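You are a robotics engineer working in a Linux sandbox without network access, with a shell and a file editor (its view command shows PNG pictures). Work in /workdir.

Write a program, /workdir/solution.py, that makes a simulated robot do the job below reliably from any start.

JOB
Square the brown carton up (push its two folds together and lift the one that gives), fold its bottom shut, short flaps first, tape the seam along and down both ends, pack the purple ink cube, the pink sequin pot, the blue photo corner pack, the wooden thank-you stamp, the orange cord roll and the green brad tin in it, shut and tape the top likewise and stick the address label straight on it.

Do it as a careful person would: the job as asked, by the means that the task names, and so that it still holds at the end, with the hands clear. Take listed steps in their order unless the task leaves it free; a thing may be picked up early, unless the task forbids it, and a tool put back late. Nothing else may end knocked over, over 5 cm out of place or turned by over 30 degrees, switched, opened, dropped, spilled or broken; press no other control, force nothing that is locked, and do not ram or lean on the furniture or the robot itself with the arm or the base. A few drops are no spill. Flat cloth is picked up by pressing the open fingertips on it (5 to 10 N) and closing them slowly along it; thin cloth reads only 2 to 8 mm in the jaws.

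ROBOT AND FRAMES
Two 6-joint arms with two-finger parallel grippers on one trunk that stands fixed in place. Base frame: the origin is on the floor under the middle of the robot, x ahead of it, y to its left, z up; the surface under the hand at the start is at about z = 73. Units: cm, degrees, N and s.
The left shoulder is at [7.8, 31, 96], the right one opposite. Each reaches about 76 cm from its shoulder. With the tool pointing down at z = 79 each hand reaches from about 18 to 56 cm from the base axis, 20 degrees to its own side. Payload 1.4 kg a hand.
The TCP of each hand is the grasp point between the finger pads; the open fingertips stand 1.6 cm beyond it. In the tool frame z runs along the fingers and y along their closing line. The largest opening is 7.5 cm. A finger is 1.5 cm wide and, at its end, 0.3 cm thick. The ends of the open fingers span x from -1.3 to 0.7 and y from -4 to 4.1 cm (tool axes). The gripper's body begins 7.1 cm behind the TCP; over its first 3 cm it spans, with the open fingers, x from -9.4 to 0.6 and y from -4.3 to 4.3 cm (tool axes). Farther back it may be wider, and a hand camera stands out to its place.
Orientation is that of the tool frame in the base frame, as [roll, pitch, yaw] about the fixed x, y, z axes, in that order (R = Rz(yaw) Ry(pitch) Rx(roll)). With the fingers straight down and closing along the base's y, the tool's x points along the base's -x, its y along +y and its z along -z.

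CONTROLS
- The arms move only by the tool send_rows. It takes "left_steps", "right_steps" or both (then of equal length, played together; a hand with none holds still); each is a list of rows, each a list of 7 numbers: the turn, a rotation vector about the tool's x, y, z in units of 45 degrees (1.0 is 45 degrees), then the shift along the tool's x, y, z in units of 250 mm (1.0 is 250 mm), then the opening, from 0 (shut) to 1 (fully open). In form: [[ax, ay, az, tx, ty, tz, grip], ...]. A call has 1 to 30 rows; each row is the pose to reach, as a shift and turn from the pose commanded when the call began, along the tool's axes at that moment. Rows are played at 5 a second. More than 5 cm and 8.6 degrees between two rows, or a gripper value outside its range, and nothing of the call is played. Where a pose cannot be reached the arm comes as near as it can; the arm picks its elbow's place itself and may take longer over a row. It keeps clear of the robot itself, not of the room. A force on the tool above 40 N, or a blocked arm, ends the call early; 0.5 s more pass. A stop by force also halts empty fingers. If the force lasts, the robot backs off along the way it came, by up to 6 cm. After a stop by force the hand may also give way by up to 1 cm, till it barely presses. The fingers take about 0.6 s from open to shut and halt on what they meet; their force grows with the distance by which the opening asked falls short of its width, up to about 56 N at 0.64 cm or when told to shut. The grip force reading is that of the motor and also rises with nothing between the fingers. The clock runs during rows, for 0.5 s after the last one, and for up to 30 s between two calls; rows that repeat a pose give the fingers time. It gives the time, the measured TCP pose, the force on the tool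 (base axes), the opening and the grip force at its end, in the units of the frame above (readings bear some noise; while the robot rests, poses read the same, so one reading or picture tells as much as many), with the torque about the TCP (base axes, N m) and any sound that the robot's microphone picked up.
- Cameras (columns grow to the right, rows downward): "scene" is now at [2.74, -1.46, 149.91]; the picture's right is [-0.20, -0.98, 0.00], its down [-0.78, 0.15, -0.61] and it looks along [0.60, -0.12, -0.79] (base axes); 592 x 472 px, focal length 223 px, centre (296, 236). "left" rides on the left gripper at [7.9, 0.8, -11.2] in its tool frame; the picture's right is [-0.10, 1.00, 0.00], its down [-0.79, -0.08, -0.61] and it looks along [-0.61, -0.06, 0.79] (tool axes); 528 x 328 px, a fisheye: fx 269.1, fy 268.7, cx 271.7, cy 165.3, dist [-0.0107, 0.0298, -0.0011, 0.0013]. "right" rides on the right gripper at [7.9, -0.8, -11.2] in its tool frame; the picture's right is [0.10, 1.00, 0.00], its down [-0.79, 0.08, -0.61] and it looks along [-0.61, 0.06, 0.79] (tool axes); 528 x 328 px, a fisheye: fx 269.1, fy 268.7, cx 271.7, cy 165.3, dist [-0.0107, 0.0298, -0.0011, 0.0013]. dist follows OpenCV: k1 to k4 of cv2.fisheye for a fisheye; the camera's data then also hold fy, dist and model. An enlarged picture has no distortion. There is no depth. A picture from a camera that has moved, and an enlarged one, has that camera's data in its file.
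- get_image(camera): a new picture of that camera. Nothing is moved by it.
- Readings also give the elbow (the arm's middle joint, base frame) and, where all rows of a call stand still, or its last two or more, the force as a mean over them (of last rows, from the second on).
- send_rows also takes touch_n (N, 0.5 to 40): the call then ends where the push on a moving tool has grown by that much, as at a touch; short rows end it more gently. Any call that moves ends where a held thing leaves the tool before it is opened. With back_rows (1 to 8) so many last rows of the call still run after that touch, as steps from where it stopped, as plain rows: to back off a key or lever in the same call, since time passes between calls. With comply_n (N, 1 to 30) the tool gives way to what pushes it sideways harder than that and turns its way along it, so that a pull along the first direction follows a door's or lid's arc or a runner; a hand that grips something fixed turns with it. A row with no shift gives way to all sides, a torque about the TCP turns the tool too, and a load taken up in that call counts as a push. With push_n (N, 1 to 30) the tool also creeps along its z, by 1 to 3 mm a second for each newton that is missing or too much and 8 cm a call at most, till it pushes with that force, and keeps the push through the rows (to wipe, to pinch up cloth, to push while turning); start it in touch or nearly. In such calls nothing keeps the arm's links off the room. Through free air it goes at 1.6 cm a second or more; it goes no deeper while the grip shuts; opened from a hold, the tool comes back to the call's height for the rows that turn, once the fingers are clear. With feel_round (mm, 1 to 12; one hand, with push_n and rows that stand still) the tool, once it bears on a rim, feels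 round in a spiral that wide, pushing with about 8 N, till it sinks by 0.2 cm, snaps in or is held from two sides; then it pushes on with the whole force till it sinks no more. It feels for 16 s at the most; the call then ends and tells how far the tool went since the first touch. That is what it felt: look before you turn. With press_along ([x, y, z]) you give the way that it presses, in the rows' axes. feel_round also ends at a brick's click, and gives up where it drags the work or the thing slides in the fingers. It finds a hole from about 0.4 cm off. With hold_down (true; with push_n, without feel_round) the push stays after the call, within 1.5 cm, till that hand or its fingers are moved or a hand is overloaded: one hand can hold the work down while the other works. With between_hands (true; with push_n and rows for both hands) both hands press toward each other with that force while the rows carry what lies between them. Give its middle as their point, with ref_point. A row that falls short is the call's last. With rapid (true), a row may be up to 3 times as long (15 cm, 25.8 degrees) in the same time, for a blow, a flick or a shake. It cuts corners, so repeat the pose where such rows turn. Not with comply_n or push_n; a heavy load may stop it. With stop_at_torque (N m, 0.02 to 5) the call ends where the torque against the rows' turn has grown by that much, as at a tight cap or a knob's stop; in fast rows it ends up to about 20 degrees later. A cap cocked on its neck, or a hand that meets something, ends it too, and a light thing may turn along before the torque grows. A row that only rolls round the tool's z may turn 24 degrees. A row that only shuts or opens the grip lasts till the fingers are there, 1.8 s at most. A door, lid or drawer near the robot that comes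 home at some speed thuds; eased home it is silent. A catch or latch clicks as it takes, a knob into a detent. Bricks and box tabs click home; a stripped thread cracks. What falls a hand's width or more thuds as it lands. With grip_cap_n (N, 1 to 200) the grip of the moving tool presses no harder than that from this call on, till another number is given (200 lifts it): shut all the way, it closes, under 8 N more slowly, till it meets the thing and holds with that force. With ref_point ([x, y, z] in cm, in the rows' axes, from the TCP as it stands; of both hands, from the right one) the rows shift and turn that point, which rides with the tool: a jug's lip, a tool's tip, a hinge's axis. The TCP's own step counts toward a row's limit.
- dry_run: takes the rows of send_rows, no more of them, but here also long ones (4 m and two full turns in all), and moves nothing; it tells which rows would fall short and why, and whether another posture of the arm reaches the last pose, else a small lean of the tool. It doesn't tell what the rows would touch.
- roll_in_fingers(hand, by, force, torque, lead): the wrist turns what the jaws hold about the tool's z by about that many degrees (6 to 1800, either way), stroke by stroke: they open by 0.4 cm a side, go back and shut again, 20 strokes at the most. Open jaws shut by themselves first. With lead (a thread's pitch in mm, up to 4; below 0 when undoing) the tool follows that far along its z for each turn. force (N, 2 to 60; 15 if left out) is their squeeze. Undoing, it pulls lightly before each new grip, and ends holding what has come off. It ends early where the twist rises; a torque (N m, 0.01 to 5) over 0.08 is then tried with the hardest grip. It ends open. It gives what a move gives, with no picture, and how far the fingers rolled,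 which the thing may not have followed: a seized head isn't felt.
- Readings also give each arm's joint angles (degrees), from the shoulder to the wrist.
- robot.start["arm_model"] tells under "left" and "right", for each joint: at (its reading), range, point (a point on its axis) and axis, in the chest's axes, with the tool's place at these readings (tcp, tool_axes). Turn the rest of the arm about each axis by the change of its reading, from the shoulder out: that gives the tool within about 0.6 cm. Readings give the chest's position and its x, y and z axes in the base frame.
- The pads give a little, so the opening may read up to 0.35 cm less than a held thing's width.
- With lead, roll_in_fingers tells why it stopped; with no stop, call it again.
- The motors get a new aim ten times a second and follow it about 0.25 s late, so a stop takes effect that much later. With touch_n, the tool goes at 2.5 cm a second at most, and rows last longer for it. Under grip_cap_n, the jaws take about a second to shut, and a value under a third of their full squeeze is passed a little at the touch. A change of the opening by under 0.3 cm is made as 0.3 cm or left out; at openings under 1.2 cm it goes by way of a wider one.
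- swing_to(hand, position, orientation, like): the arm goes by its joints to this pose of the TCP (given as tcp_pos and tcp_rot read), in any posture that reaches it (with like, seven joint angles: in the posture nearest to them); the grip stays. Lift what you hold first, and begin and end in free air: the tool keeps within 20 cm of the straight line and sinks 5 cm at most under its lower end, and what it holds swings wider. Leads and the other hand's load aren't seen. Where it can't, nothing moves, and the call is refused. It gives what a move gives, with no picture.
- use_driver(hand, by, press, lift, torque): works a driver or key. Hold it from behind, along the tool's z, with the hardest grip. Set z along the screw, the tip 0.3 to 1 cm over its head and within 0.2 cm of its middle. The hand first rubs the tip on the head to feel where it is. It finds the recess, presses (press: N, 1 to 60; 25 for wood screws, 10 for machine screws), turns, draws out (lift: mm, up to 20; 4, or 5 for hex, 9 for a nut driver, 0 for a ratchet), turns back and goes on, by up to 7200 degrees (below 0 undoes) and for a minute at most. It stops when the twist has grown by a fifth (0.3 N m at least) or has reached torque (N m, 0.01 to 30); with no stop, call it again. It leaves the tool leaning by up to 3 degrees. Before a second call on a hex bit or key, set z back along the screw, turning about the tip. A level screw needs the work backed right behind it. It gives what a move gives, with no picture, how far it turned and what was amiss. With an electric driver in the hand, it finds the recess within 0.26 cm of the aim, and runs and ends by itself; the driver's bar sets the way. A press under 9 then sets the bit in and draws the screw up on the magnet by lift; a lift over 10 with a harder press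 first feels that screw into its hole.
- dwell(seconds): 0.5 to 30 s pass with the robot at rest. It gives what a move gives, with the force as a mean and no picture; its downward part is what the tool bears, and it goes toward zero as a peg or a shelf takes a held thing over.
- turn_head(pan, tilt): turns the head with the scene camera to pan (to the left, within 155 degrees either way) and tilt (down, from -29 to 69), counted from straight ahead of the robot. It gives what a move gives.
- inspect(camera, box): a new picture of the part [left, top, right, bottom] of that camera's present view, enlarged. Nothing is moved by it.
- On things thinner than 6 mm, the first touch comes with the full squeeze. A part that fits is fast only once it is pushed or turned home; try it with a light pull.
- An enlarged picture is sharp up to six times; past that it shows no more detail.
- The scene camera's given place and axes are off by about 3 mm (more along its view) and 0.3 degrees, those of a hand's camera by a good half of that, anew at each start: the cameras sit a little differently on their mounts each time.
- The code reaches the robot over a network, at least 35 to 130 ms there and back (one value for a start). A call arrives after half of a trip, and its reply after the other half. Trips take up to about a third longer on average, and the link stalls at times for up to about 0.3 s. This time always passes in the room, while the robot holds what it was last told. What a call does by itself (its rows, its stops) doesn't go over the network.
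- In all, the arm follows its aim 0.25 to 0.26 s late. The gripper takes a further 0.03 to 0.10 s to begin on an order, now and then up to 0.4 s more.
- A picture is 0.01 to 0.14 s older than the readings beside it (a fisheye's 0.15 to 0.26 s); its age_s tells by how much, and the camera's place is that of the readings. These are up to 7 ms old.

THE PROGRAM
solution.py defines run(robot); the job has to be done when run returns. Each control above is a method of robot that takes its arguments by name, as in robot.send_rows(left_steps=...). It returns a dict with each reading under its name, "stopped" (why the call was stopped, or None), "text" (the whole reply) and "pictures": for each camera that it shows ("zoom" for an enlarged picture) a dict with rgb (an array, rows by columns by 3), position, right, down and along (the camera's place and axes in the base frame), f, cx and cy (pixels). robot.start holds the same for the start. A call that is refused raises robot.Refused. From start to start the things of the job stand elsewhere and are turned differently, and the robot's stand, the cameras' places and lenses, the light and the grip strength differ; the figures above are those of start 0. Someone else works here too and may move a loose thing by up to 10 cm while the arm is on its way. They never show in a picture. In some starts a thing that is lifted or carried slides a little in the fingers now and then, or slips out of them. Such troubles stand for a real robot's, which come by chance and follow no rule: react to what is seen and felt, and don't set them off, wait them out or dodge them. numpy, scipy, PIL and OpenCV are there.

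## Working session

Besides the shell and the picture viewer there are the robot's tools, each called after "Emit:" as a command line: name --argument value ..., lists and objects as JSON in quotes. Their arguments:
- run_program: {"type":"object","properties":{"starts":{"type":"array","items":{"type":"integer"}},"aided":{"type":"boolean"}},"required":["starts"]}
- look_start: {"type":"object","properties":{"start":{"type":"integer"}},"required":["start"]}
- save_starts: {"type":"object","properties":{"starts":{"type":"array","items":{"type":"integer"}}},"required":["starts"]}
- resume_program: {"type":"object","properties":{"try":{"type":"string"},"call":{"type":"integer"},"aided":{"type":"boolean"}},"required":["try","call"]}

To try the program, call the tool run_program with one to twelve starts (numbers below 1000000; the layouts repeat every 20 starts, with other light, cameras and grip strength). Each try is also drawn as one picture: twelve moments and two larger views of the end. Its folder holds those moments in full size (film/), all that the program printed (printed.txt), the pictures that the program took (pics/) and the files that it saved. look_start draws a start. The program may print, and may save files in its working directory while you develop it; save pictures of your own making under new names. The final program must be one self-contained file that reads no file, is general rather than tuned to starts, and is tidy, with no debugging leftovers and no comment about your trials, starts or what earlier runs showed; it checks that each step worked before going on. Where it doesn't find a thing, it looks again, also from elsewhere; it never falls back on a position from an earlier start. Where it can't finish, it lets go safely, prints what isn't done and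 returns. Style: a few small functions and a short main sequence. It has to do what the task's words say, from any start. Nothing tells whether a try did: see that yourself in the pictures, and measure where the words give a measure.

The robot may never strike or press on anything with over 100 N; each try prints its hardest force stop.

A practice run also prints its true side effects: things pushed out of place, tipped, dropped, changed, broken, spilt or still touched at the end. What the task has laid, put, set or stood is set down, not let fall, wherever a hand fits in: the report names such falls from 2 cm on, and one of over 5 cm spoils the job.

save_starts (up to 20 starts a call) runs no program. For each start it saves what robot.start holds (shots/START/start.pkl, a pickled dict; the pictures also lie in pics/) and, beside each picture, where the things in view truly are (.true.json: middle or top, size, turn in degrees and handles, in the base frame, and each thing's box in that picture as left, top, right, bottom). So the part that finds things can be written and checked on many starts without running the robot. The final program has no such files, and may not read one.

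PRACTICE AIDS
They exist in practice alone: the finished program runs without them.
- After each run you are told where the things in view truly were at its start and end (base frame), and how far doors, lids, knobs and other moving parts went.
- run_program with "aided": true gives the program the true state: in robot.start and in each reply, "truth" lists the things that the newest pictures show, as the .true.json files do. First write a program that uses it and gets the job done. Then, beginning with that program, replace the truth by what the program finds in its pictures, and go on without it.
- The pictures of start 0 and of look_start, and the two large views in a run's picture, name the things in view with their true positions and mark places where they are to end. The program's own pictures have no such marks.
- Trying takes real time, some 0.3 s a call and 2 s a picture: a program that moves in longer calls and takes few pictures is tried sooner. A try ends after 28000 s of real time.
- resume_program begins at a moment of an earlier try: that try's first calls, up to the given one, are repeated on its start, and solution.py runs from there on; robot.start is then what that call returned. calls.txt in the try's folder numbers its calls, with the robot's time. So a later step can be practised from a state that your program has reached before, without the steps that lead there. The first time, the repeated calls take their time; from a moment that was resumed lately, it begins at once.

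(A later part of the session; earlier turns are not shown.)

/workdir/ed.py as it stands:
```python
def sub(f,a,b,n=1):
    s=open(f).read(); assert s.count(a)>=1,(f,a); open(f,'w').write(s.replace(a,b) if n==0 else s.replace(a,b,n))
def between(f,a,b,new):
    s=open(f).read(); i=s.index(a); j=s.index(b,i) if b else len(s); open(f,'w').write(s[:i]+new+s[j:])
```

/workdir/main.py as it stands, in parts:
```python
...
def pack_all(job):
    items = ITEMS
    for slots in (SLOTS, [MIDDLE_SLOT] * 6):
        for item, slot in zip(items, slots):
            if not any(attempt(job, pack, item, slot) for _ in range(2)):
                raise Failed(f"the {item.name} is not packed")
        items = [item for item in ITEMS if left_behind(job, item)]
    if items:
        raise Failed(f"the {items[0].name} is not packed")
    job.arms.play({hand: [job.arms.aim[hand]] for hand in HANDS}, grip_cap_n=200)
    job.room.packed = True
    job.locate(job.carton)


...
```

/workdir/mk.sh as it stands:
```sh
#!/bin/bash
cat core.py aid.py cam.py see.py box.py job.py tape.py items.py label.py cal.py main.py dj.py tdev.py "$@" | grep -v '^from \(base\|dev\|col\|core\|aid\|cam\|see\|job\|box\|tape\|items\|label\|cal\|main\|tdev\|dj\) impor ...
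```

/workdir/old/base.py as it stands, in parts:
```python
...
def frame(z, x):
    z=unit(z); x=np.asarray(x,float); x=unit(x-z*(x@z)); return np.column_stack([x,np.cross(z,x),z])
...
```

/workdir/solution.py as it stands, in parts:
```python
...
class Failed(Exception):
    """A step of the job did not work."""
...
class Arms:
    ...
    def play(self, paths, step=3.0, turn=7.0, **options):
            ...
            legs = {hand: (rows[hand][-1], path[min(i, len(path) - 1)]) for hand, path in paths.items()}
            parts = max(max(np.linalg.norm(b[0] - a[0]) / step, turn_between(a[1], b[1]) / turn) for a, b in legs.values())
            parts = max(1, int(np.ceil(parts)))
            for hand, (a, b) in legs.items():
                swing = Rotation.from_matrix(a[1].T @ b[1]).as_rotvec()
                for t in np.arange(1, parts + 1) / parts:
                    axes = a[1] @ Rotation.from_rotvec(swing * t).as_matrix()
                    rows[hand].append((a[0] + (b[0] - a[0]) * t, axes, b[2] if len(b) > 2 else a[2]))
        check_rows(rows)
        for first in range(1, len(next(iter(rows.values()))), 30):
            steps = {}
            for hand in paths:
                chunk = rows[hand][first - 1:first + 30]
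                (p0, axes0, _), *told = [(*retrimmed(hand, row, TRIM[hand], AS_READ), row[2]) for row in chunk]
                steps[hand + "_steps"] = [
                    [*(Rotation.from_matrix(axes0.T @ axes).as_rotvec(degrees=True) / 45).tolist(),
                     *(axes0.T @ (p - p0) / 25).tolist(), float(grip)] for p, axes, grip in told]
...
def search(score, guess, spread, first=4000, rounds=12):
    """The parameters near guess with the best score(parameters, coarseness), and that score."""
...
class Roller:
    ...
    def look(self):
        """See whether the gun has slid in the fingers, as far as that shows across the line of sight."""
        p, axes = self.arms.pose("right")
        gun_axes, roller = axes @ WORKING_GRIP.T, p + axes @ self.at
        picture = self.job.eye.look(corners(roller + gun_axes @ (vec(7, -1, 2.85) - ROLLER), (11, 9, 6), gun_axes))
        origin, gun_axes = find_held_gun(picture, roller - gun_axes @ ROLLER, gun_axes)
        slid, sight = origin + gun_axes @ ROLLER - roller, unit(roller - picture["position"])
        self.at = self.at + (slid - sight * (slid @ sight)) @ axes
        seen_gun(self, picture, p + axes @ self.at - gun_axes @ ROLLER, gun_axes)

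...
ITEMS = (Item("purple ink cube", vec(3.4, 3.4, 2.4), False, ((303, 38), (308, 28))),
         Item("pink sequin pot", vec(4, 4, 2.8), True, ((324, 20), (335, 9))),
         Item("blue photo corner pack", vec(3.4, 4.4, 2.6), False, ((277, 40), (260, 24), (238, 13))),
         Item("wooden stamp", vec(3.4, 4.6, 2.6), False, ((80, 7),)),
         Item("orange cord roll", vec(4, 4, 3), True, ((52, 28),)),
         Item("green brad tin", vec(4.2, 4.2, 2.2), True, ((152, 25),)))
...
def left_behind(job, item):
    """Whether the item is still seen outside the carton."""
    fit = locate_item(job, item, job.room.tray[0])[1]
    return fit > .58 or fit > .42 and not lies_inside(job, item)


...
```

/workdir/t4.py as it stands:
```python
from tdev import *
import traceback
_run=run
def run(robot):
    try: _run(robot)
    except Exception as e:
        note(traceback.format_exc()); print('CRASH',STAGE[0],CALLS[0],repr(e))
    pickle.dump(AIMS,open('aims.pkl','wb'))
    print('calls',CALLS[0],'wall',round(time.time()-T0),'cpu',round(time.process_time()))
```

```bash
cd /workdir; python3 - <<'E'
from ed import *
sub('main.py','''        items = [item for item in ITEMS if left_behind(job, item)]
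    if items:
        raise Failed(f"the {items[0].name} is not packed")
''','''        items = [item for item in ITEMS if left_behind(job, item)]
        if not items:
            break
    else:
        raise Failed(f"the {items[0].name} is not packed")
''')
E
cat > build.py <<'E'
"""Make the tidy final program from the parts."""
import ast, re, sys
PARTS='core cam see box job tape items label cal main'.split()
DEV={'note','stage','state','show','check_rows','seen','seen_gun','keep','watch'}
def is_dev(n):
    if isinstance(n,ast.Expr) and isinstance(n.value,ast.Call) and isinstance(n.value.func,ast.Name) and n.value.func.id in DEV: return True
    if isinstance(n,ast.If) and not n.orelse and all(is_dev(b) for b in n.body): return True
    if isinstance(n,ast.Assign) and 'LAST[' in ast.unparse(n.targets[0]): return True
    if isinstance(n,ast.ImportFrom) and n.module in PARTS: return True
    return False
out=[]
for p in PARTS:
    src=open(p+'.py').read(); lines=src.split('\n'); tree=ast.parse(src); drop=set(); kept=set()
    for n in ast.walk(tree):
        if isinstance(n,ast.stmt) and is_dev(n): drop|=set(range(n.lineno,n.end_lineno+1))
    out.append('\n'.join(l for i,l in enumerate(lines,1) if i not in drop).strip('\n'))
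text=open('head.txt').read()+'\n\n\n'.join(out)+'\n'
ast.parse(text)
open(sys.argv[1] if len(sys.argv)>1 else 'solution.py','w').write(text)
bad=[l for l in text.split('\n') if re.search(r'\b(note|stage|state|show|brief|flaps_now|thing|extra|check_rows|seen|seen_gun|keep|watch|true_roller|wall_angle|open)\(|LAST|\bre\.|truth|;',re.sub(r'""".*"""|#.*|"[^"]*"','',l))]
print(len(text.split('\n')),'lines; suspicious:',bad)
E
cat > head.txt <<'E'
"""Square a flat carton up, shut and tape its bottom, pack six items, shut and tape its top and stick a label on it.

Units are cm, degrees and N, in the robot's base frame. A pose is (position, axes), a block is a box to keep clear of.
"""
E
python3 build.py /tmp/final.py; cd /tmp; python3 -c "import final"; python3 -m pyflakes final.py 2>&1 | head; awk 'length>150' final.py | wc -l; cd /workdir; ./mk.sh t4.py
```

```text
1933 lines; suspicious: []
python3.13: No module named pyflakes
0
```

Emit:
run_program --starts '[60,64,67,68,69,70,72,73,75,78,95,84]' --aided true

```text
start 60: the program ran to its end; ended at 1714 s after 808 calls; force stops 0; side effects: none; picture: runs/111_start60/film.png
truly, at the start (base frame, cm): brown carton middle [55.8, -20.5, 73.2], turned -85.0 degrees; purple ink cube middle [56.6, 5.8, 74.6], turned 105.0 degrees; brown carton inside top [51.3, -20.8, 80.8], turned -85.0 degrees; pink sequin pot middle [54.1, 13.0, 74.8], turned 110.0 degrees; blue photo corner pack middle [51.7, 20.2, 74.7], turned 106.0 degrees; wooden thank-you stamp middle [49.4, 3.4, 74.7], turned 111.0 degrees; orange cord roll middle [46.9, 10.5, 74.9], turned 107.0 degrees; green brad tin middle [44.5, 17.7, 74.5], turned 112.0 degrees; address label middle [68.8, 4.6, 80.5], turned -105.0 degrees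; brown carton left bottom flap middle [47.0, -17.7, 73.8], turned to 0.0 degrees (shut 90.0, open 0.0); brown carton front bottom flap middle [46.9, -21.2, 73.2], turned to 0.0 degrees (shut 90.0, open 0.0); supplies tray middle [50.5, 11.8, 73.5], turned 109.0 degrees; brown carton left wall middle [55.5, -17.0, 73.8], turned to 2.0 degrees (shut 90.0, open 0.0); brown carton back bottom flap middle [48.2, -36.1, 74.1], turned to 0.0 degrees (shut 90.0, open 0.0); brown carton left top flap middle [64.0, -16.2, 73.8], turned to 0.0 degrees (shut 90.0, open 0.0); brown carton back wall middle [57.1, -35.4, 74.1], turned to 178.0 degrees (shut 90.0, open 0.0)
truly, at the end (base frame, cm): brown carton middle [54.4, -15.8, 78.2], turned -57.0 degrees; purple ink cube middle [48.3, -12.1, 74.9], turned -53.0 degrees; brown carton inside top [47.9, -19.9, 73.8], turned -57.0 degrees; pink sequin pot middle [50.8, -27.3, 75.1], turned -77.0 degrees; blue photo corner pack middle [44.5, -17.5, 75.0], turned -54.0 degrees; wooden thank-you stamp middle [54.1, -20.9, 75.0], turned -55.0 degrees; orange cord roll middle [51.2, -17.5, 74.9], turned 110.0 degrees; green brad tin middle [47.2, -20.9, 74.4], turned -159.0 degrees; address label middle [44.8, -22.4, 83.5], turned -147.0 degrees; window handle middle [49.4, 47.9, 110.7], turned to 0.0 degrees (shut 0.0, open 90.0); brown carton back wall middle [41.8, -24.6, 78.2], turned to 92.5 degrees (shut 90.0, open 0.0)
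truly, parts that move: brown carton left bottom flap turns from 90 (shut) to 0 (open) degrees: 0 at the start, 0 to 145.3 on the way, 89.7 at the end; brown carton front bottom flap turns from 90 (shut) to 0 (open) degrees: 0 at the start, -1.5 to 90.4 on the way, 90 at the end; brown carton left wall turns from 90 (shut) to 0 (open) degrees: 2 at the start, 2 to 135 on the way, 87.5 at the end; brown carton back bottom flap turns from 90 (shut) to 0 (open) degrees: 0 at the start, -3.7 to 90.3 on the way, 90 at the end; brown carton left top flap turns from 90 (shut) to 0 (open) degrees: 0 at the start, -1.4 to 147.7 on the way, 89.9 at the end; brown carton back wall turns from 90 (shut) to 0 (open) degrees: 178 at the start, 45 to 178 on the way, 92.5 at the end; window handle turns from 0 (shut) to 90 (open) degrees: 0 at the start, 0 to 0 on the way, 0 at the end; brown carton front top flap turns from 90 (shut) to 0 (open) degrees: 0 at the start, -1.5 to 90.3 on the way, 90.2 at the end
The carton is packed, taped and labelled.
calls 808 wall 2735 cpu 81

start 64: the program ran to its end; ended at 1625 s after 795 calls; force stops 0; side effects: none; picture: runs/111_start64/film.png
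truly, at the start (base frame, cm): purple ink cube middle [38.9, 21.3, 74.6], turned -97.0 degrees; brown carton inside top [44.4, -13.0, 80.8], turned -90.0 degrees; pink sequin pot middle [38.5, 13.7, 74.8], turned -92.0 degrees; blue photo corner pack middle [38.1, 6.1, 74.7], turned -96.0 degrees; wooden thank-you stamp middle [46.4, 20.9, 74.7], turned -91.0 degrees; orange cord roll middle [46.1, 13.3, 74.9], turned -95.0 degrees; green brad tin middle [45.7, 5.8, 74.5], turned -90.0 degrees; address label middle [61.4, 14.3, 80.5], turned -110.0 degrees; supplies tray middle [42.3, 13.5, 73.5], turned -93.0 degrees; brown carton left bottom flap middle [40.3, -9.5, 73.8], turned to 0.0 degrees (shut 90.0, open 0.0); brown carton front bottom flap middle [39.9, -13.0, 73.2], turned to 0.0 degrees (shut 90.0, open 0.0); brown carton back bottom flap middle [40.0, -28.0, 74.1], turned to 0.0 degrees (shut 90.0, open 0.0); brown carton left wall middle [48.8, -9.5, 73.8], turned to 2.0 degrees (shut 90.0, open 0.0); brown carton back wall middle [48.9, -28.0, 74.1], turned to 178.0 degrees (shut 90.0, open 0.0); window handle middle [44.4, 52.9, 110.7], turned to 0.0 degrees (shut 0.0, open 90.0); label feeder middle [63.9, 13.4, 76.7], turned -110.0 degrees
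truly, at the end (base frame, cm): brown carton middle [48.0, -14.6, 78.2], turned -55.0 degrees; brown carton inside top [41.7, -19.1, 73.8], turned -55.0 degrees; pink sequin pot middle [45.1, -26.1, 75.1], turned 13.0 degrees; blue photo corner pack middle [38.2, -16.9, 75.0], turned 117.0 degrees; wooden thank-you stamp middle [47.4, -20.4, 75.0], turned -57.0 degrees; orange cord roll middle [44.8, -16.3, 74.9], turned 178.0 degrees; green brad tin middle [41.1, -20.8, 74.4], turned -118.0 degrees; address label middle [39.2, -21.3, 83.5], turned -143.0 degrees; brown carton back wall middle [35.8, -24.1, 78.2], turned to 92.5 degrees (shut 90.0, open 0.0); brown carton back top flap middle [38.9, -21.9, 83.3], turned to 90.2 degrees (shut 90.0, open 0.0); supplies tray middle [42.5, 14.3, 73.5], turned -91.0 degrees; brown carton right top flap middle [46.0, -25.4, 82.9], turned to 89.9 degrees (shut 90.0, open 0.0); brown carton right wall middle [48.4, -28.5, 78.2], turned to 87.5 degrees (shut 90.0, open 0.0)
truly, parts that move: brown carton left bottom flap turns from 90 (shut) to 0 (open) degrees: 0 at the start, 0 to 144.6 on the way, 89.7 at the end; brown carton front bottom flap turns from 90 (shut) to 0 (open) degrees: 0 at the start, 0 to 90.4 on the way, 90 at the end; brown carton back bottom flap turns from 90 (shut) to 0 (open) degrees: 0 at the start, -13.7 to 90.3 on the way, 90 at the end; brown carton left wall turns from 90 (shut) to 0 (open) degrees: 2 at the start, 2 to 135 on the way, 87.4 at the end; brown carton back wall turns from 90 (shut) to 0 (open) degrees: 178 at the start, 45 to 178 on the way, 92.5 at the end; window handle turns from 0 (shut) to 90 (open) degrees: 0 at the start, 0 to 0 on the way, 0 at the end; brown carton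 left top flap turns from 90 (shut) to 0 (open) degrees: 0 at the start, -0.6 to 146.3 on the way, 89.9 at the end; brown carton front top flap turns from 90 (shut) to 0 (open) degrees: 0 at the start, -1.1 to 90.3 on the way, 90 at the end
The carton is packed, taped and labelled.
calls 795 wall 2529 cpu 79

start 67: the program ran to its end; ended at 1705 s after 834 calls; force stops 0; side effects: none; picture: runs/111_start67/film.png
truly, at the start (base frame, cm): brown carton middle [49.3, -18.8, 73.2], turned -110.0 degrees; purple ink cube middle [41.9, 9.0, 74.6], turned 87.0 degrees; brown carton inside top [45.1, -17.3, 80.8], turned -110.0 degrees; pink sequin pot middle [41.8, 16.6, 74.8], turned 92.0 degrees; blue photo corner pack middle [41.7, 24.2, 74.7], turned 88.0 degrees; wooden thank-you stamp middle [34.3, 9.0, 74.7], turned 93.0 degrees; orange cord roll middle [34.2, 16.6, 74.9], turned 89.0 degrees; green brad tin middle [34.1, 24.2, 74.5], turned 94.0 degrees; address label middle [57.9, 13.2, 80.5], turned -80.0 degrees; window handle middle [39.4, 52.9, 110.7], turned to 0.0 degrees (shut 0.0, open 90.0); brown carton left bottom flap middle [42.5, -12.6, 73.8], turned to 0.0 degrees (shut 90.0, open 0.0); brown carton front bottom flap middle [41.0, -15.8, 73.2], turned to 0.0 degrees (shut 90.0, open 0.0); brown carton left wall middle [50.5, -15.5, 73.8], turned to 2.0 degrees (shut 90.0, open 0.0); brown carton back bottom flap middle [35.9, -29.9, 74.1], turned to 0.0 degrees (shut 90.0, open 0.0); brown carton right bottom flap middle [35.0, -33.3, 73.4], turned to -0.0 degrees (shut 90.0, open 0.0); brown carton back wall middle [44.2, -32.9, 74.1], turned to 178.0 degrees (shut 90.0, open 0.0)
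truly, at the end (base frame, cm): brown carton middle [47.7, -16.2, 78.2], turned -57.0 degrees; purple ink cube middle [41.4, -11.1, 74.9], turned 38.0 degrees; brown carton inside top [41.3, -20.3, 73.8], turned -57.0 degrees; pink sequin pot middle [44.7, -27.4, 75.1], turned -154.0 degrees; wooden thank-you stamp middle [47.4, -21.8, 75.0], turned 125.0 degrees; address label middle [38.6, -22.6, 83.5], turned -147.0 degrees; supplies tray middle [38.1, 16.7, 73.5], turned 91.0 degrees; brown carton back wall middle [35.1, -25.0, 78.2], turned to 92.5 degrees (shut 90.0, open 0.0); brown carton back top flap middle [38.4, -22.9, 83.3], turned to 90.2 degrees (shut 90.0, open 0.0); brown carton right top flap middle [45.3, -26.9, 82.9], turned to 89.9 degrees (shut 90.0, open 0.0)
truly, parts that move: window handle turns from 0 (shut) to 90 (open) degrees: 0 at the start, 0 to 0 on the way, 0 at the end; brown carton left bottom flap turns from 90 (shut) to 0 (open) degrees: 0 at the start, 0 to 146.4 on the way, 89.7 at the end; brown carton front bottom flap turns from 90 (shut) to 0 (open) degrees: 0 at the start, 0 to 90.4 on the way, 90 at the end; brown carton left wall turns from 90 (shut) to 0 (open) degrees: 2 at the start, 2 to 135 on the way, 87.5 at the end; brown carton back bottom flap turns from 90 (shut) to 0 (open) degrees: 0 at the start, -13.1 to 90.3 on the way, 90 at the end; brown carton right bottom flap turns from 90 (shut) to 0 (open) degrees: -0 at the start, -0 to 147.5 on the way, 89.7 at the end; brown carton back wall turns from 90 (shut) to 0 (open) degrees: 178 at the start, 45 to 178 on the way, 92.5 at the end; brown carton left top flap turns from 90 (shut) to 0 (open) degrees: 0 at the start, -1.5 to 147.8 on the way, 89.9 at the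 end
A setback in hold_and_tape: the tape gun does not come into the hand
The carton is packed, taped and labelled.
calls 834 wall 2666 cpu 83

start 68: the program ran to its end; ended at 1122 s after 554 calls; force stops 0; side effects: none; picture: runs/111_start68/film.png
truly, at the start (base frame, cm): brown carton middle [50.5, -11.5, 73.2], turned -90.0 degrees; purple ink cube middle [40.2, 24.1, 74.6], turned -94.0 degrees; brown carton inside top [46.0, -11.5, 80.8], turned -90.0 degrees; pink sequin pot middle [40.2, 16.5, 74.8], turned -89.0 degrees; blue photo corner pack middle [40.2, 8.9, 74.7], turned -93.0 degrees; wooden thank-you stamp middle [47.8, 24.1, 74.7], turned -88.0 degrees; orange cord roll middle [47.8, 16.5, 74.9], turned -92.0 degrees; green brad tin middle [47.8, 8.9, 74.5], turned -87.0 degrees; address label middle [61.4, 14.0, 80.5], turned -90.0 degrees; window handle middle [44.4, 57.9, 110.7], turned to 0.0 degrees (shut 0.0, open 90.0); brown carton left bottom flap middle [42.0, -8.0, 73.8], turned to 0.0 degrees (shut 90.0, open 0.0); brown carton front bottom flap middle [41.6, -11.5, 73.2], turned to 0.0 degrees (shut 90.0, open 0.0); brown carton back bottom flap middle [41.6, -26.5, 74.1], turned to 0.0 degrees (shut 90.0, open 0.0); brown carton left wall middle [50.5, -8.0, 73.8], turned to 2.0 degrees (shut 90.0, open 0.0); brown carton back wall middle [50.5, -26.5, 74.1], turned to 178.0 degrees (shut 90.0, open 0.0); brown carton left top flap middle [59.0, -8.0, 73.8], turned to 0.0 degrees (shut 90.0, open 0.0)
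truly, at the end (base frame, cm): brown carton middle [50.0, -23.3, 78.2], turned -84.0 degrees; purple ink cube middle [35.9, 0.5, 74.2], turned -180.0 degrees; brown carton inside top [42.4, -24.1, 73.8], turned -84.0 degrees; pink sequin pot middle [40.4, 16.6, 74.8], turned -90.0 degrees; blue photo corner pack middle [40.3, 9.0, 74.7], turned -94.0 degrees; wooden thank-you stamp middle [48.3, 24.1, 74.7], turned -89.0 degrees; orange cord roll middle [48.0, 16.5, 74.9], turned -93.0 degrees; green brad tin middle [47.9, 8.9, 74.5], turned -88.0 degrees; address label middle [61.4, 14.0, 80.5], turned -90.0 degrees; brown carton back top flap middle [34.9, -25.5, 87.1], turned to 0.3 degrees (shut 90.0, open 0.0); brown carton right top flap middle [43.7, -35.5, 86.7], turned to 0.0 degrees (shut 90.0, open 0.0); brown carton back wall middle [34.8, -25.5, 78.3], turned to 92.6 degrees (shut 90.0, open 0.0); brown carton right wall middle [43.6, -35.5, 78.2], turned to 87.4 degrees (shut 90.0, open 0.0); supplies tray middle [44.2, 16.5, 73.5], turned -91.0 degrees; brown carton right bottom flap middle [43.1, -31.8, 73.6], turned to 89.9 degrees (shut 90.0, open 0.0); brown carton back bottom flap middle [38.6, -25.1, 73.2], turned to 89.9 degrees (shut 90.0, open 0.0)
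truly, parts that move: window handle turns from 0 (shut) to 90 (open) degrees: 0 at the start, 0 to 0 on the way, 0 at the end; brown carton left bottom flap turns from 90 (shut) to 0 (open) degrees: 0 at the start, 0 to 144.6 on the way, 89.9 at the end; brown carton front bottom flap turns from 90 (shut) to 0 (open) degrees: 0 at the start, 0 to 90.3 on the way, 90.2 at the end; brown carton back bottom flap turns from 90 (shut) to 0 (open) degrees: 0 at the start, -13.4 to 90.3 on the way, 89.9 at the end; brown carton left wall turns from 90 (shut) to 0 (open) degrees: 2 at the start, 2 to 135 on the way, 87.4 at the end; brown carton back wall turns from 90 (shut) to 0 (open) degrees: 178 at the start, 45 to 178 on the way, 92.6 at the end; brown carton left top flap turns from 90 (shut) to 0 (open) degrees: 0 at the start, 0 to 0 on the way, -0 at the end; brown carton front top flap turns from 90 (shut) to 0 (open) degrees: 0 at the start, -0.1 to 3.9 on the way, 0.7 at the end
A setback in pack: the purple ink cube is not packed
A setback in pack: the purple ink cube is not packed
Stopped, because the purple ink cube is not packed. Not done: pack the items; shut and tape the top; stick the label on; put the tape gun back
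calls 554 wall 1795 cpu 57

start 69: the program ran to its end; ended at 1634 s after 797 calls; force stops 0; side effects: none; picture: runs/111_start69/film.png
truly, at the start (base frame, cm): purple ink cube middle [40.5, 21.8, 74.6], turned -109.0 degrees; brown carton inside top [51.0, -12.4, 80.8], turned -112.0 degrees; pink sequin pot middle [38.5, 14.4, 74.8], turned -104.0 degrees; blue photo corner pack middle [36.5, 7.1, 74.7], turned -108.0 degrees; wooden thank-you stamp middle [47.8, 19.8, 74.7], turned -103.0 degrees; orange cord roll middle [45.8, 12.4, 74.9], turned -107.0 degrees; green brad tin middle [43.9, 5.1, 74.5], turned -102.0 degrees; address label middle [59.2, 7.5, 80.5], turned -95.0 degrees; supplies tray middle [42.2, 13.4, 73.5], turned -105.0 degrees; brown carton back bottom flap middle [41.3, -24.6, 74.1], turned to 0.0 degrees (shut 90.0, open 0.0); brown carton right bottom flap middle [40.3, -28.0, 73.4], turned to -0.0 degrees (shut 90.0, open 0.0); brown carton front bottom flap middle [46.9, -10.7, 73.2], turned to 0.0 degrees (shut 90.0, open 0.0); brown carton left bottom flap middle [48.6, -7.6, 73.8], turned to 0.0 degrees (shut 90.0, open 0.0); brown carton back wall middle [49.5, -27.9, 74.1], turned to 178.0 degrees (shut 90.0, open 0.0); brown carton left wall middle [56.5, -10.8, 73.8], turned to 2.0 degrees (shut 90.0, open 0.0); label feeder middle [61.7, 7.3, 76.7], turned -95.0 degrees
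truly, at the end (base frame, cm): brown carton middle [48.3, -15.1, 78.2], turned -54.0 degrees; brown carton inside top [42.1, -19.6, 73.8], turned -54.0 degrees; pink sequin pot middle [45.6, -27.1, 75.1], turned -3.0 degrees; blue photo corner pack middle [38.8, -17.2, 75.0], turned 127.0 degrees; wooden thank-you stamp middle [47.8, -20.8, 75.0], turned -59.0 degrees; orange cord roll middle [45.2, -16.1, 74.9], turned -143.0 degrees; green brad tin middle [41.9, -21.2, 74.4], turned 85.0 degrees; address label middle [39.6, -22.0, 83.5], turned -143.0 degrees; brown carton back wall middle [36.3, -24.6, 78.2], turned to 92.5 degrees (shut 90.0, open 0.0); brown carton back top flap middle [39.4, -22.4, 83.3], turned to 90.2 degrees (shut 90.0, open 0.0); supplies tray middle [42.3, 13.5, 73.5], turned -105.0 degrees; brown carton right top flap middle [46.5, -25.9, 82.9], turned to 89.9 degrees (shut 90.0, open 0.0)
truly, parts that move: brown carton back bottom flap turns from 90 (shut) to 0 (open) degrees: 0 at the start, -13.4 to 90.3 on the way, 90 at the end; brown carton right bottom flap turns from 90 (shut) to 0 (open) degrees: -0 at the start, -0 to 146.7 on the way, 89.7 at the end; brown carton front bottom flap turns from 90 (shut) to 0 (open) degrees: 0 at the start, 0 to 90.4 on the way, 90 at the end; brown carton left bottom flap turns from 90 (shut) to 0 (open) degrees: 0 at the start, 0 to 146.9 on the way, 89.7 at the end; brown carton back wall turns from 90 (shut) to 0 (open) degrees: 178 at the start, 45 to 178 on the way, 92.5 at the end; brown carton left wall turns from 90 (shut) to 0 (open) degrees: 2 at the start, 2 to 135 on the way, 87.5 at the end; window handle turns from 0 (shut) to 90 (open) degrees: 0 at the start, 0 to 0 on the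 way, 0 at the end; brown carton back top flap turns from 90 (shut) to 0 (open) degrees: 0 at the start, -0.9 to 90.4 on the way, 90.2 at the end
The carton is packed, taped and labelled.
calls 797 wall 2538 cpu 79

start 70: the program ran to its end; ended at 635 s after 297 calls; force stops 0; side effects: none; picture: runs/111_start70/film.png
truly, at the start (base frame, cm): brown carton middle [50.5, -16.5, 73.2], turned -90.0 degrees; purple ink cube middle [40.2, 19.1, 74.6], turned -94.0 degrees; brown carton inside top [46.0, -16.5, 80.8], turned -90.0 degrees; pink sequin pot middle [40.2, 11.5, 74.8], turned -89.0 degrees; blue photo corner pack middle [40.2, 3.9, 74.7], turned -93.0 degrees; wooden thank-you stamp middle [47.8, 19.1, 74.7], turned -88.0 degrees; orange cord roll middle [47.8, 11.5, 74.9], turned -92.0 degrees; green brad tin middle [47.8, 3.9, 74.5], turned -87.0 degrees; address label middle [61.4, 9.0, 80.5], turned -90.0 degrees; window handle middle [44.4, 52.9, 110.7], turned to 0.0 degrees (shut 0.0, open 90.0); brown carton left bottom flap middle [42.0, -13.0, 73.8], turned to 0.0 degrees (shut 90.0, open 0.0); brown carton front bottom flap middle [41.6, -16.5, 73.2], turned to 0.0 degrees (shut 90.0, open 0.0); brown carton back bottom flap middle [41.6, -31.5, 74.1], turned to 0.0 degrees (shut 90.0, open 0.0); brown carton left wall middle [50.5, -13.0, 73.8], turned to 2.0 degrees (shut 90.0, open 0.0); brown carton back wall middle [50.5, -31.5, 74.1], turned to 178.0 degrees (shut 90.0, open 0.0); brown carton left top flap middle [59.0, -13.0, 73.8], turned to 0.0 degrees (shut 90.0, open 0.0)
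truly, at the end (base frame, cm): brown carton middle [36.0, -22.5, 85.6], turned -53.0 degrees; purple ink cube middle [40.2, 19.1, 74.6], turned -94.0 degrees; brown carton inside top [42.1, -17.9, 90.1], turned -53.0 degrees; pink sequin pot middle [40.2, 11.5, 74.8], turned -89.0 degrees; blue photo corner pack middle [40.2, 3.9, 74.7], turned -93.0 degrees; wooden thank-you stamp middle [47.8, 19.1, 74.7], turned -88.0 degrees; orange cord roll middle [47.8, 11.5, 74.9], turned -92.0 degrees; green brad tin middle [47.8, 3.9, 74.5], turned -87.0 degrees; address label middle [61.4, 9.0, 80.5], turned -90.0 degrees; brown carton front bottom flap middle [38.4, -20.7, 93.0], turned to 53.3 degrees (shut 90.0, open 0.0); supplies tray middle [44.0, 11.5, 73.5], turned -90.0 degrees; teal tape gun middle [48.5, -55.7, 75.7], turned 81.0 degrees; brown carton right bottom flap middle [46.9, -24.0, 90.3], turned to 90.0 degrees (shut 90.0, open 0.0); brown carton front top flap middle [36.0, -22.5, 76.8], turned to 0.9 degrees (shut 90.0, open 0.0)
truly, parts that move: window handle turns from 0 (shut) to 90 (open) degrees: 0 at the start, 0 to 0 on the way, 0 at the end; brown carton left bottom flap turns from 90 (shut) to 0 (open) degrees: 0 at the start, 0 to 144.6 on the way, 88.8 at the end; brown carton front bottom flap turns from 90 (shut) to 0 (open) degrees: 0 at the start, 0 to 90.3 on the way, 53.3 at the end; brown carton back bottom flap turns from 90 (shut) to 0 (open) degrees: 0 at the start, -14.5 to 90.3 on the way, 53.3 at the end; brown carton left wall turns from 90 (shut) to 0 (open) degrees: 2 at the start, 2 to 135 on the way, 87.5 at the end; brown carton back wall turns from 90 (shut) to 0 (open) degrees: 178 at the start, 45 to 178 on the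 way, 92.5 at the end; brown carton left top flap turns from 90 (shut) to 0 (open) degrees: 0 at the start, 0 to 0 on the way, -0 at the end; brown carton front top flap turns from 90 (shut) to 0 (open) degrees: 0 at the start, -1.9 to 0.9 on the way, 0.9 at the end
A setback in hold_and_tape: the tape gun was stopped or lost
Stopped, because the tape gun is not in view. Not done: shut and tape the bottom; turn the carton over; pack the items; shut and tape the top; stick the label on; put the tape gun back
calls 297 wall 1007 cpu 29

start 72: the program ran to its end; ended at 1732 s after 811 calls; force stops 0; side effects: none; picture: runs/111_start72/film.png
truly, at the start (base frame, cm): brown carton middle [46.2, -16.2, 73.2], turned -95.0 degrees; purple ink cube middle [44.1, 20.5, 74.6], turned 90.0 degrees; brown carton inside top [41.8, -15.8, 80.8], turned -95.0 degrees; pink sequin pot middle [43.6, 28.1, 74.8], turned 95.0 degrees; blue photo corner pack middle [43.1, 35.6, 74.7], turned 91.0 degrees; wooden thank-you stamp middle [36.5, 20.0, 74.7], turned 96.0 degrees; orange cord roll middle [36.0, 27.5, 74.9], turned 92.0 degrees; green brad tin middle [35.5, 35.1, 74.5], turned 97.0 degrees; address label middle [54.1, 12.8, 80.5], turned -93.0 degrees; brown carton left bottom flap middle [38.1, -11.9, 73.8], turned to 0.0 degrees (shut 90.0, open 0.0); brown carton front bottom flap middle [37.4, -15.4, 73.2], turned to 0.0 degrees (shut 90.0, open 0.0); supplies tray middle [39.8, 27.8, 73.5], turned 94.0 degrees; brown carton left wall middle [46.5, -12.7, 73.8], turned to 2.0 degrees (shut 90.0, open 0.0); brown carton back bottom flap middle [36.1, -30.3, 74.1], turned to 0.0 degrees (shut 90.0, open 0.0); label feeder middle [56.7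, 12.7, 76.7], turned -93.0 degrees; brown carton back wall middle [44.9, -31.1, 74.1], turned to 178.0 degrees (shut 90.0, open 0.0)
truly, at the end (base frame, cm): brown carton middle [47.0, -15.1, 78.2], turned -54.0 degrees; purple ink cube middle [41.2, -11.5, 74.9], turned -141.0 degrees; brown carton inside top [40.8, -19.6, 73.8], turned -54.0 degrees; wooden thank-you stamp middle [47.2, -21.6, 75.0], turned 121.0 degrees; address label middle [38.4, -22.2, 83.5], turned -142.0 degrees; supplies tray middle [39.8, 27.5, 73.5], turned 94.0 degrees; brown carton back wall middle [34.9, -24.6, 78.2], turned to 92.5 degrees (shut 90.0, open 0.0); brown carton back top flap middle [38.0, -22.4, 83.3], turned to 90.2 degrees (shut 90.0, open 0.0); brown carton right top flap middle [45.1, -25.9, 82.9], turned to 89.9 degrees (shut 90.0, open 0.0); brown carton right wall middle [47.5, -29.0, 78.2], turned to 87.5 degrees (shut 90.0, open 0.0); brown carton left top flap middle [36.8, -13.8, 82.9], turned to 89.9 degrees (shut 90.0, open 0.0); brown carton back bottom flap middle [38.0, -22.4, 73.2], turned to 90.0 degrees (shut 90.0, open 0.0); teal tape gun middle [49.6, -52.2, 75.9], turned 11.0 degrees
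truly, parts that move: brown carton left bottom flap turns from 90 (shut) to 0 (open) degrees: 0 at the start, 0 to 145.2 on the way, 89.7 at the end; brown carton front bottom flap turns from 90 (shut) to 0 (open) degrees: 0 at the start, 0 to 90.3 on the way, 90 at the end; brown carton left wall turns from 90 (shut) to 0 (open) degrees: 2 at the start, 2 to 135 on the way, 87.5 at the end; brown carton back bottom flap turns from 90 (shut) to 0 (open) degrees: 0 at the start, -14.7 to 90.3 on the way, 90 at the end; brown carton back wall turns from 90 (shut) to 0 (open) degrees: 178 at the start, 45 to 178 on the way, 92.5 at the end; window handle turns from 0 (shut) to 90 (open) degrees: 0 at the start, 0 to 0 on the way, 0 at the end; brown carton left top flap turns from 90 (shut) to 0 (open) degrees: 0 at the start, -0.2 to 146.4 on the way, 89.9 at the end; brown carton front top flap turns from 90 (shut) to 0 (open) degrees: 0 at the start, -0.5 to 90.3 on the way, 90.1 at the end
The carton is packed, taped and labelled.
calls 811 wall 2797 cpu 83

start 73: the program ran to its end; ended at 1790 s after 835 calls; force stops 0; side effects: none; picture: runs/111_start73/film.png
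truly, at the start (base frame, cm): brown carton middle [50.5, -11.5, 73.2], turned -90.0 degrees; purple ink cube middle [35.7, 20.0, 74.6], turned -8.0 degrees; brown carton inside top [46.0, -11.5, 80.8], turned -90.0 degrees; pink sequin pot middle [43.3, 19.4, 74.8], turned -3.0 degrees; blue photo corner pack middle [50.9, 18.9, 74.7], turned -7.0 degrees; wooden thank-you stamp middle [36.3, 27.5, 74.7], turned -2.0 degrees; orange cord roll middle [43.9, 27.0, 74.9], turned -6.0 degrees; green brad tin middle [51.5, 26.4, 74.5], turned -1.0 degrees; address label middle [61.4, 14.0, 80.5], turned -90.0 degrees; brown carton left bottom flap middle [42.0, -8.0, 73.8], turned to 0.0 degrees (shut 90.0, open 0.0); brown carton front bottom flap middle [41.6, -11.5, 73.2], turned to 0.0 degrees (shut 90.0, open 0.0); window handle middle [44.4, 57.9, 110.7], turned to 0.0 degrees (shut 0.0, open 90.0); brown carton back bottom flap middle [41.6, -26.5, 74.1], turned to 0.0 degrees (shut 90.0, open 0.0); brown carton left wall middle [50.5, -8.0, 73.8], turned to 2.0 degrees (shut 90.0, open 0.0); brown carton back wall middle [50.5, -26.5, 74.1], turned to 178.0 degrees (shut 90.0, open 0.0); brown carton left top flap middle [59.0, -8.0, 73.8], turned to 0.0 degrees (shut 90.0, open 0.0)
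truly, at the end (base frame, cm): brown carton middle [47.9, -14.2, 78.2], turned -54.0 degrees; brown carton inside top [41.7, -18.7, 73.8], turned -54.0 degrees; pink sequin pot middle [44.6, -24.9, 75.1], turned -91.0 degrees; blue photo corner pack middle [38.6, -16.2, 75.0], turned 128.0 degrees; green brad tin middle [41.5, -20.6, 74.4], turned 170.0 degrees; address label middle [38.9, -20.9, 83.5], turned -144.0 degrees; supplies tray middle [43.8, 23.4, 73.5], turned -4.0 degrees; brown carton back wall middle [35.8, -23.7, 78.2], turned to 92.5 degrees (shut 90.0, open 0.0); brown carton back top flap middle [38.9, -21.5, 83.3], turned to 90.2 degrees (shut 90.0, open 0.0); brown carton right top flap middle [46.0, -25.0, 82.9], turned to 89.9 degrees (shut 90.0, open 0.0)
truly, parts that move: brown carton left bottom flap turns from 90 (shut) to 0 (open) degrees: 0 at the start, 0 to 146.2 on the way, 89.7 at the end; brown carton front bottom flap turns from 90 (shut) to 0 (open) degrees: 0 at the start, 0 to 90.4 on the way, 90 at the end; window handle turns from 0 (shut) to 90 (open) degrees: 0 at the start, 0 to 0 on the way, 0 at the end; brown carton back bottom flap turns from 90 (shut) to 0 (open) degrees: 0 at the start, -9.9 to 90.3 on the way, 90 at the end; brown carton left wall turns from 90 (shut) to 0 (open) degrees: 2 at the start, 2 to 135.1 on the way, 87.5 at the end; brown carton back wall turns from 90 (shut) to 0 (open) degrees: 178 at the start, 45 to 178 on the way, 92.5 at the end; brown carton left top flap turns from 90 (shut) to 0 (open) degrees: 0 at the start, -1.5 to 145.4 on the way, 89.9 at the end; brown carton front top flap turns from 90 (shut) to 0 (open) degrees: 0 at the start, -1.9 to 90.3 on the way, 90.1 at the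 end
The carton is packed, taped and labelled.
calls 835 wall 2686 cpu 88

start 75: the program ran to its end; ended at 1721 s after 820 calls; force stops 0; side effects: none; picture: runs/111_start75/film.png
truly, at the start (base frame, cm): brown carton middle [45.3, -15.8, 73.2], turned -60.0 degrees; purple ink cube middle [50.0, 14.0, 74.6], turned 90.0 degrees; brown carton inside top [41.4, -18.0, 80.8], turned -60.0 degrees; pink sequin pot middle [49.5, 21.6, 74.8], turned 95.0 degrees; blue photo corner pack middle [49.0, 29.2, 74.7], turned 91.0 degrees; wooden thank-you stamp middle [42.5, 13.5, 74.7], turned 96.0 degrees; orange cord roll middle [41.9, 21.0, 74.9], turned 92.0 degrees; green brad tin middle [41.4, 28.6, 74.5], turned 97.0 degrees; address label middle [64.4, 13.7, 80.5], turned -96.0 degrees; supplies tray middle [45.7, 21.3, 73.5], turned 94.0 degrees; brown carton left bottom flap middle [36.2, -17.0, 73.8], turned to 0.0 degrees (shut 90.0, open 0.0); brown carton front bottom flap middle [37.6, -20.2, 73.2], turned to 0.0 degrees (shut 90.0, open 0.0); brown carton left wall middle [43.6, -12.7, 73.8], turned to 2.0 degrees (shut 90.0, open 0.0); brown carton left top flap middle [50.9, -8.5, 73.8], turned to 0.0 degrees (shut 90.0, open 0.0); label feeder middle [67.0, 13.4, 76.7], turned -96.0 degrees; brown carton front top flap middle [53.0, -11.4, 73.2], turned to 0.0 degrees (shut 90.0, open 0.0)
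truly, at the end (base frame, cm): brown carton middle [48.8, -15.4, 78.2], turned -54.0 degrees; purple ink cube middle [42.8, -11.7, 74.9], turned 36.0 degrees; brown carton inside top [42.6, -20.0, 73.8], turned -54.0 degrees; pink sequin pot middle [46.0, -26.6, 75.1], turned 82.0 degrees; wooden thank-you stamp middle [48.8, -21.4, 75.0], turned 125.0 degrees; orange cord roll middle [45.2, -16.7, 74.9], turned -149.0 degrees; address label middle [40.3, -22.6, 83.5], turned -142.0 degrees; window handle middle [44.4, 52.9, 110.7], turned to 0.0 degrees (shut 0.0, open 90.0); supplies tray middle [45.8, 21.3, 73.5], turned 94.0 degrees; brown carton back wall middle [36.7, -25.0, 78.2], turned to 92.5 degrees (shut 90.0, open 0.0); brown carton back top flap middle [39.8, -22.7, 83.3], turned to 90.2 degrees (shut 90.0, open 0.0); brown carton right top flap middle [47.0, -26.3, 82.9], turned to 89.9 degrees (shut 90.0, open 0.0)
truly, parts that move: brown carton left bottom flap turns from 90 (shut) to 0 (open) degrees: 0 at the start, 0 to 146.8 on the way, 89.7 at the end; brown carton front bottom flap turns from 90 (shut) to 0 (open) degrees: 0 at the start, -0.2 to 90.3 on the way, 90 at the end; brown carton left wall turns from 90 (shut) to 0 (open) degrees: 2 at the start, 2 to 134.6 on the way, 87.5 at the end; brown carton left top flap turns from 90 (shut) to 0 (open) degrees: 0 at the start, -0.4 to 146.3 on the way, 89.9 at the end; brown carton front top flap turns from 90 (shut) to 0 (open) degrees: 0 at the start, -1 to 90.3 on the way, 90.2 at the end; window handle turns from 0 (shut) to 90 (open) degrees: 0 at the start, 0 to 0 on the way, 0 at the end; brown carton back bottom flap turns from 90 (shut) to 0 (open) degrees: 0 at the start, -10.5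 to 90.3 on the way, 90 at the end; brown carton back top flap turns from 90 (shut) to 0 (open) degrees: 0 at the start, -1.1 to 90.4 on the way, 90.2 at the end
The carton is packed, taped and labelled.
calls 820 wall 2655 cpu 84

start 78: the program ran to its end; ended at 1760 s after 823 calls; force stops 0; side effects: none; picture: runs/111_start78/film.png
truly, at the start (base frame, cm): brown carton middle [35.5, -11.5, 73.2], turned -90.0 degrees; purple ink cube middle [30.3, 16.0, 74.6], turned 83.0 degrees; brown carton inside top [31.0, -11.5, 80.8], turned -90.0 degrees; pink sequin pot middle [30.7, 23.6, 74.8], turned 88.0 degrees; blue photo corner pack middle [31.1, 31.2, 74.7], turned 84.0 degrees; wooden thank-you stamp middle [22.7, 16.4, 74.7], turned 89.0 degrees; orange cord roll middle [23.1, 24.0, 74.9], turned 85.0 degrees; green brad tin middle [23.5, 31.6, 74.5], turned 90.0 degrees; address label middle [46.4, 14.0, 80.5], turned -90.0 degrees; brown carton left wall middle [35.5, -8.0, 73.8], turned to 2.0 degrees (shut 90.0, open 0.0); brown carton left bottom flap middle [27.0, -8.0, 73.8], turned to 0.0 degrees (shut 90.0, open 0.0); supplies tray middle [26.9, 23.8, 73.5], turned 87.0 degrees; brown carton front bottom flap middle [26.6, -11.5, 73.2], turned to 0.0 degrees (shut 90.0, open 0.0); brown carton left top flap middle [44.0, -8.0, 73.8], turned to 0.0 degrees (shut 90.0, open 0.0); brown carton front top flap middle [44.4, -11.5, 73.2], turned to 0.0 degrees (shut 90.0, open 0.0); label feeder middle [49.0, 14.0, 76.7], turned -90.0 degrees
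truly, at the end (base frame, cm): brown carton middle [48.1, -14.3, 78.2], turned -53.0 degrees; purple ink cube middle [42.3, -10.6, 74.9], turned -139.0 degrees; brown carton inside top [41.9, -18.9, 73.8], turned -53.0 degrees; pink sequin pot middle [44.4, -25.1, 75.1], turned -93.0 degrees; blue photo corner pack middle [38.3, -16.2, 75.0], turned -69.0 degrees; wooden thank-you stamp middle [47.5, -19.8, 75.0], turned 127.0 degrees; orange cord roll middle [44.7, -16.0, 74.9], turned 12.0 degrees; green brad tin middle [41.2, -20.4, 74.4], turned -148.0 degrees; address label middle [39.5, -21.2, 83.5], turned -142.0 degrees; supplies tray middle [26.7, 23.8, 73.5], turned 86.0 degrees; teal tape gun middle [37.0, -48.5, 75.9], turned 11.0 degrees; brown carton back wall middle [36.1, -24.0, 78.2], turned to 92.5 degrees (shut 90.0, open 0.0); brown carton back top flap middle [39.2, -21.7, 83.3], turned to 90.2 degrees (shut 90.0, open 0.0); label feeder middle [49.0, 14.0, 76.7], turned -90.0 degrees; brown carton right top flap middle [46.4, -25.2, 82.9], turned to 89.9 degrees (shut 90.0, open 0.0)
truly, parts that move: brown carton left wall turns from 90 (shut) to 0 (open) degrees: 2 at the start, 2 to 135 on the way, 87.5 at the end; brown carton left bottom flap turns from 90 (shut) to 0 (open) degrees: 0 at the start, 0 to 146.4 on the way, 89.7 at the end; brown carton front bottom flap turns from 90 (shut) to 0 (open) degrees: 0 at the start, -0.4 to 90.4 on the way, 90 at the end; brown carton left top flap turns from 90 (shut) to 0 (open) degrees: 0 at the start, -0.7 to 147.4 on the way, 89.9 at the end; brown carton front top flap turns from 90 (shut) to 0 (open) degrees: 0 at the start, -0.9 to 90.3 on the way, 90.1 at the end; brown carton back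 wall turns from 90 (shut) to 0 (open) degrees: 178 at the start, 45 to 178 on the way, 92.5 at the end; brown carton back bottom flap turns from 90 (shut) to 0 (open) degrees: 0 at the start, -26.4 to 90.3 on the way, 90 at the end; window handle turns from 0 (shut) to 90 (open) degrees: 0 at the start, 0 to 0 on the way, 0 at the end
The carton is packed, taped and labelled.
calls 823 wall 2666 cpu 82

start 95: the program ran to its end; ended at 1957 s after 915 calls; force stops 0; side effects: none; picture: runs/111_start95/film.png
truly, at the start (base frame, cm): brown carton middle [45.3, -15.8, 73.2], turned -60.0 degrees; purple ink cube middle [50.0, 14.0, 74.6], turned 90.0 degrees; brown carton inside top [41.4, -18.0, 80.8], turned -60.0 degrees; pink sequin pot middle [49.5, 21.6, 74.8], turned 95.0 degrees; blue photo corner pack middle [49.0, 29.2, 74.7], turned 91.0 degrees; wooden thank-you stamp middle [42.5, 13.5, 74.7], turned 96.0 degrees; orange cord roll middle [41.9, 21.0, 74.9], turned 92.0 degrees; green brad tin middle [41.4, 28.6, 74.5], turned 97.0 degrees; address label middle [64.4, 13.7, 80.5], turned -96.0 degrees; brown carton left bottom flap middle [36.2, -17.0, 73.8], turned to 0.0 degrees (shut 90.0, open 0.0); brown carton front bottom flap middle [37.6, -20.2, 73.2], turned to 0.0 degrees (shut 90.0, open 0.0); brown carton left wall middle [43.6, -12.7, 73.8], turned to 2.0 degrees (shut 90.0, open 0.0); supplies tray middle [45.7, 21.3, 73.5], turned 94.0 degrees; brown carton left top flap middle [50.9, -8.5, 73.8], turned to 0.0 degrees (shut 90.0, open 0.0); brown carton front top flap middle [53.0, -11.4, 73.2], turned to 0.0 degrees (shut 90.0, open 0.0); brown carton back bottom flap middle [45.0, -33.2, 74.1],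 turned to 0.0 degrees (shut 90.0, open 0.0)
truly, at the end (base frame, cm): brown carton middle [49.2, -13.8, 78.2], turned -53.0 degrees; purple ink cube middle [43.7, -10.9, 74.9], turned 42.0 degrees; brown carton inside top [43.1, -18.4, 73.8], turned -53.0 degrees; pink sequin pot middle [46.0, -24.6, 75.1], turned -163.0 degrees; wooden thank-you stamp middle [48.7, -18.2, 74.9], turned 123.0 degrees; orange cord roll middle [42.7, -21.7, 75.4], turned -41.0 degrees; address label middle [41.0, -22.0, 83.5], turned -143.0 degrees; supplies tray middle [46.5, 22.1, 73.5], turned 97.0 degrees; brown carton back wall middle [37.3, -23.5, 78.2], turned to 92.5 degrees (shut 90.0, open 0.0); brown carton back top flap middle [40.3, -21.2, 83.3], turned to 90.2 degrees (shut 90.0, open 0.0)
truly, parts that move: brown carton left bottom flap turns from 90 (shut) to 0 (open) degrees: 0 at the start, 0 to 146.9 on the way, 89.7 at the end; brown carton front bottom flap turns from 90 (shut) to 0 (open) degrees: 0 at the start, 0 to 90.4 on the way, 90 at the end; brown carton left wall turns from 90 (shut) to 0 (open) degrees: 2 at the start, 2 to 135 on the way, 87.5 at the end; brown carton left top flap turns from 90 (shut) to 0 (open) degrees: 0 at the start, -0.1 to 147.5 on the way, 89.9 at the end; brown carton front top flap turns from 90 (shut) to 0 (open) degrees: 0 at the start, -1.5 to 90.3 on the way, 90.2 at the end; brown carton back bottom flap turns from 90 (shut) to 0 (open) degrees: 0 at the start, -12 to 90.3 on the way, 90 at the end; window handle turns from 0 (shut) to 90 (open) degrees: 0 at the start, 0 to 0 on the way, 0 at the end; brown carton back top flap turns from 90 (shut) to 0 (open) degrees: 0 at the start, -0.9 to 90.4 on the way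, 90.2 at the end
A setback in pack: the wooden stamp is not packed
The carton is packed, taped and labelled.
calls 915 wall 2932 cpu 96

start 84: the program ran to its end; ended at 1656 s after 785 calls; force stops 0; side effects: none; picture: runs/111_start84/film.png
truly, at the start (base frame, cm): purple ink cube middle [38.9, 21.3, 74.6], turned -97.0 degrees; brown carton inside top [44.4, -13.0, 80.8], turned -90.0 degrees; pink sequin pot middle [38.5, 13.7, 74.8], turned -92.0 degrees; blue photo corner pack middle [38.1, 6.1, 74.7], turned -96.0 degrees; wooden thank-you stamp middle [46.4, 20.9, 74.7], turned -91.0 degrees; orange cord roll middle [46.1, 13.3, 74.9], turned -95.0 degrees; green brad tin middle [45.7, 5.8, 74.5], turned -90.0 degrees; address label middle [61.4, 14.3, 80.5], turned -110.0 degrees; brown carton front bottom flap middle [39.9, -13.0, 73.2], turned to 0.0 degrees (shut 90.0, open 0.0); brown carton left bottom flap middle [40.3, -9.5, 73.8], turned to 0.0 degrees (shut 90.0, open 0.0); brown carton back bottom flap middle [40.0, -28.0, 74.1], turned to 0.0 degrees (shut 90.0, open 0.0); brown carton left wall middle [48.8, -9.5, 73.8], turned to 2.0 degrees (shut 90.0, open 0.0); brown carton back wall middle [48.9, -28.0, 74.1], turned to 178.0 degrees (shut 90.0, open 0.0); supplies tray middle [42.3, 13.5, 73.5], turned -93.0 degrees; brown carton left top flap middle [57.3, -9.5, 73.8], turned to 0.0 degrees (shut 90.0, open 0.0); brown carton front top flap middle [57.7, -13.0, 73.2], turned to 0.0 degrees (shut 90.0, open 0.0)
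truly, at the end (base frame, cm): brown carton middle [49.4, -14.8, 78.2], turned -54.0 degrees; brown carton inside top [43.2, -19.3, 73.8], turned -54.0 degrees; pink sequin pot middle [46.9, -26.5, 75.1], turned 10.0 degrees; blue photo corner pack middle [39.8, -17.1, 75.0], turned 127.0 degrees; wooden thank-you stamp middle [49.4, -19.9, 75.0], turned 127.0 degrees; orange cord roll middle [46.7, -16.1, 74.9], turned -120.0 degrees; green brad tin middle [43.1, -21.0, 74.4], turned -117.0 degrees; address label middle [40.9, -21.8, 83.5], turned -143.0 degrees; brown carton back wall middle [37.4, -24.4, 78.2], turned to 92.5 degrees (shut 90.0, open 0.0); supplies tray middle [42.6, 14.2, 73.5], turned -92.0 degrees; brown carton back top flap middle [40.5, -22.1, 83.3], turned to 90.2 degrees (shut 90.0, open 0.0); brown carton right top flap middle [47.7, -25.6, 82.9], turned to 89.9 degrees (shut 90.0, open 0.0)
truly, parts that move: brown carton front bottom flap turns from 90 (shut) to 0 (open) degrees: 0 at the start, 0 to 90.4 on the way, 90 at the end; brown carton left bottom flap turns from 90 (shut) to 0 (open) degrees: 0 at the start, 0 to 144.8 on the way, 89.7 at the end; brown carton back bottom flap turns from 90 (shut) to 0 (open) degrees: 0 at the start, -9.5 to 90.3 on the way, 90 at the end; brown carton left wall turns from 90 (shut) to 0 (open) degrees: 2 at the start, 2 to 135 on the way, 87.5 at the end; brown carton back wall turns from 90 (shut) to 0 (open) degrees: 178 at the start, 45 to 178 on the way, 92.5 at the end; brown carton left top flap turns from 90 (shut) to 0 (open) degrees: 0 at the start, -1.5 to 147.2 on the way, 89.9 at the end; brown carton front top flap turns from 90 (shut) to 0 (open) degrees: 0 at the start, -2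 to 90.3 on the way, 90.2 at the end; brown carton back top flap turns from 90 (shut) to 0 (open) degrees: 0 at the start, -0.4 to 90.4 on the way, 90.2 at the end
The carton is packed, taped and labelled.
calls 785 wall 2566 cpu 78
```

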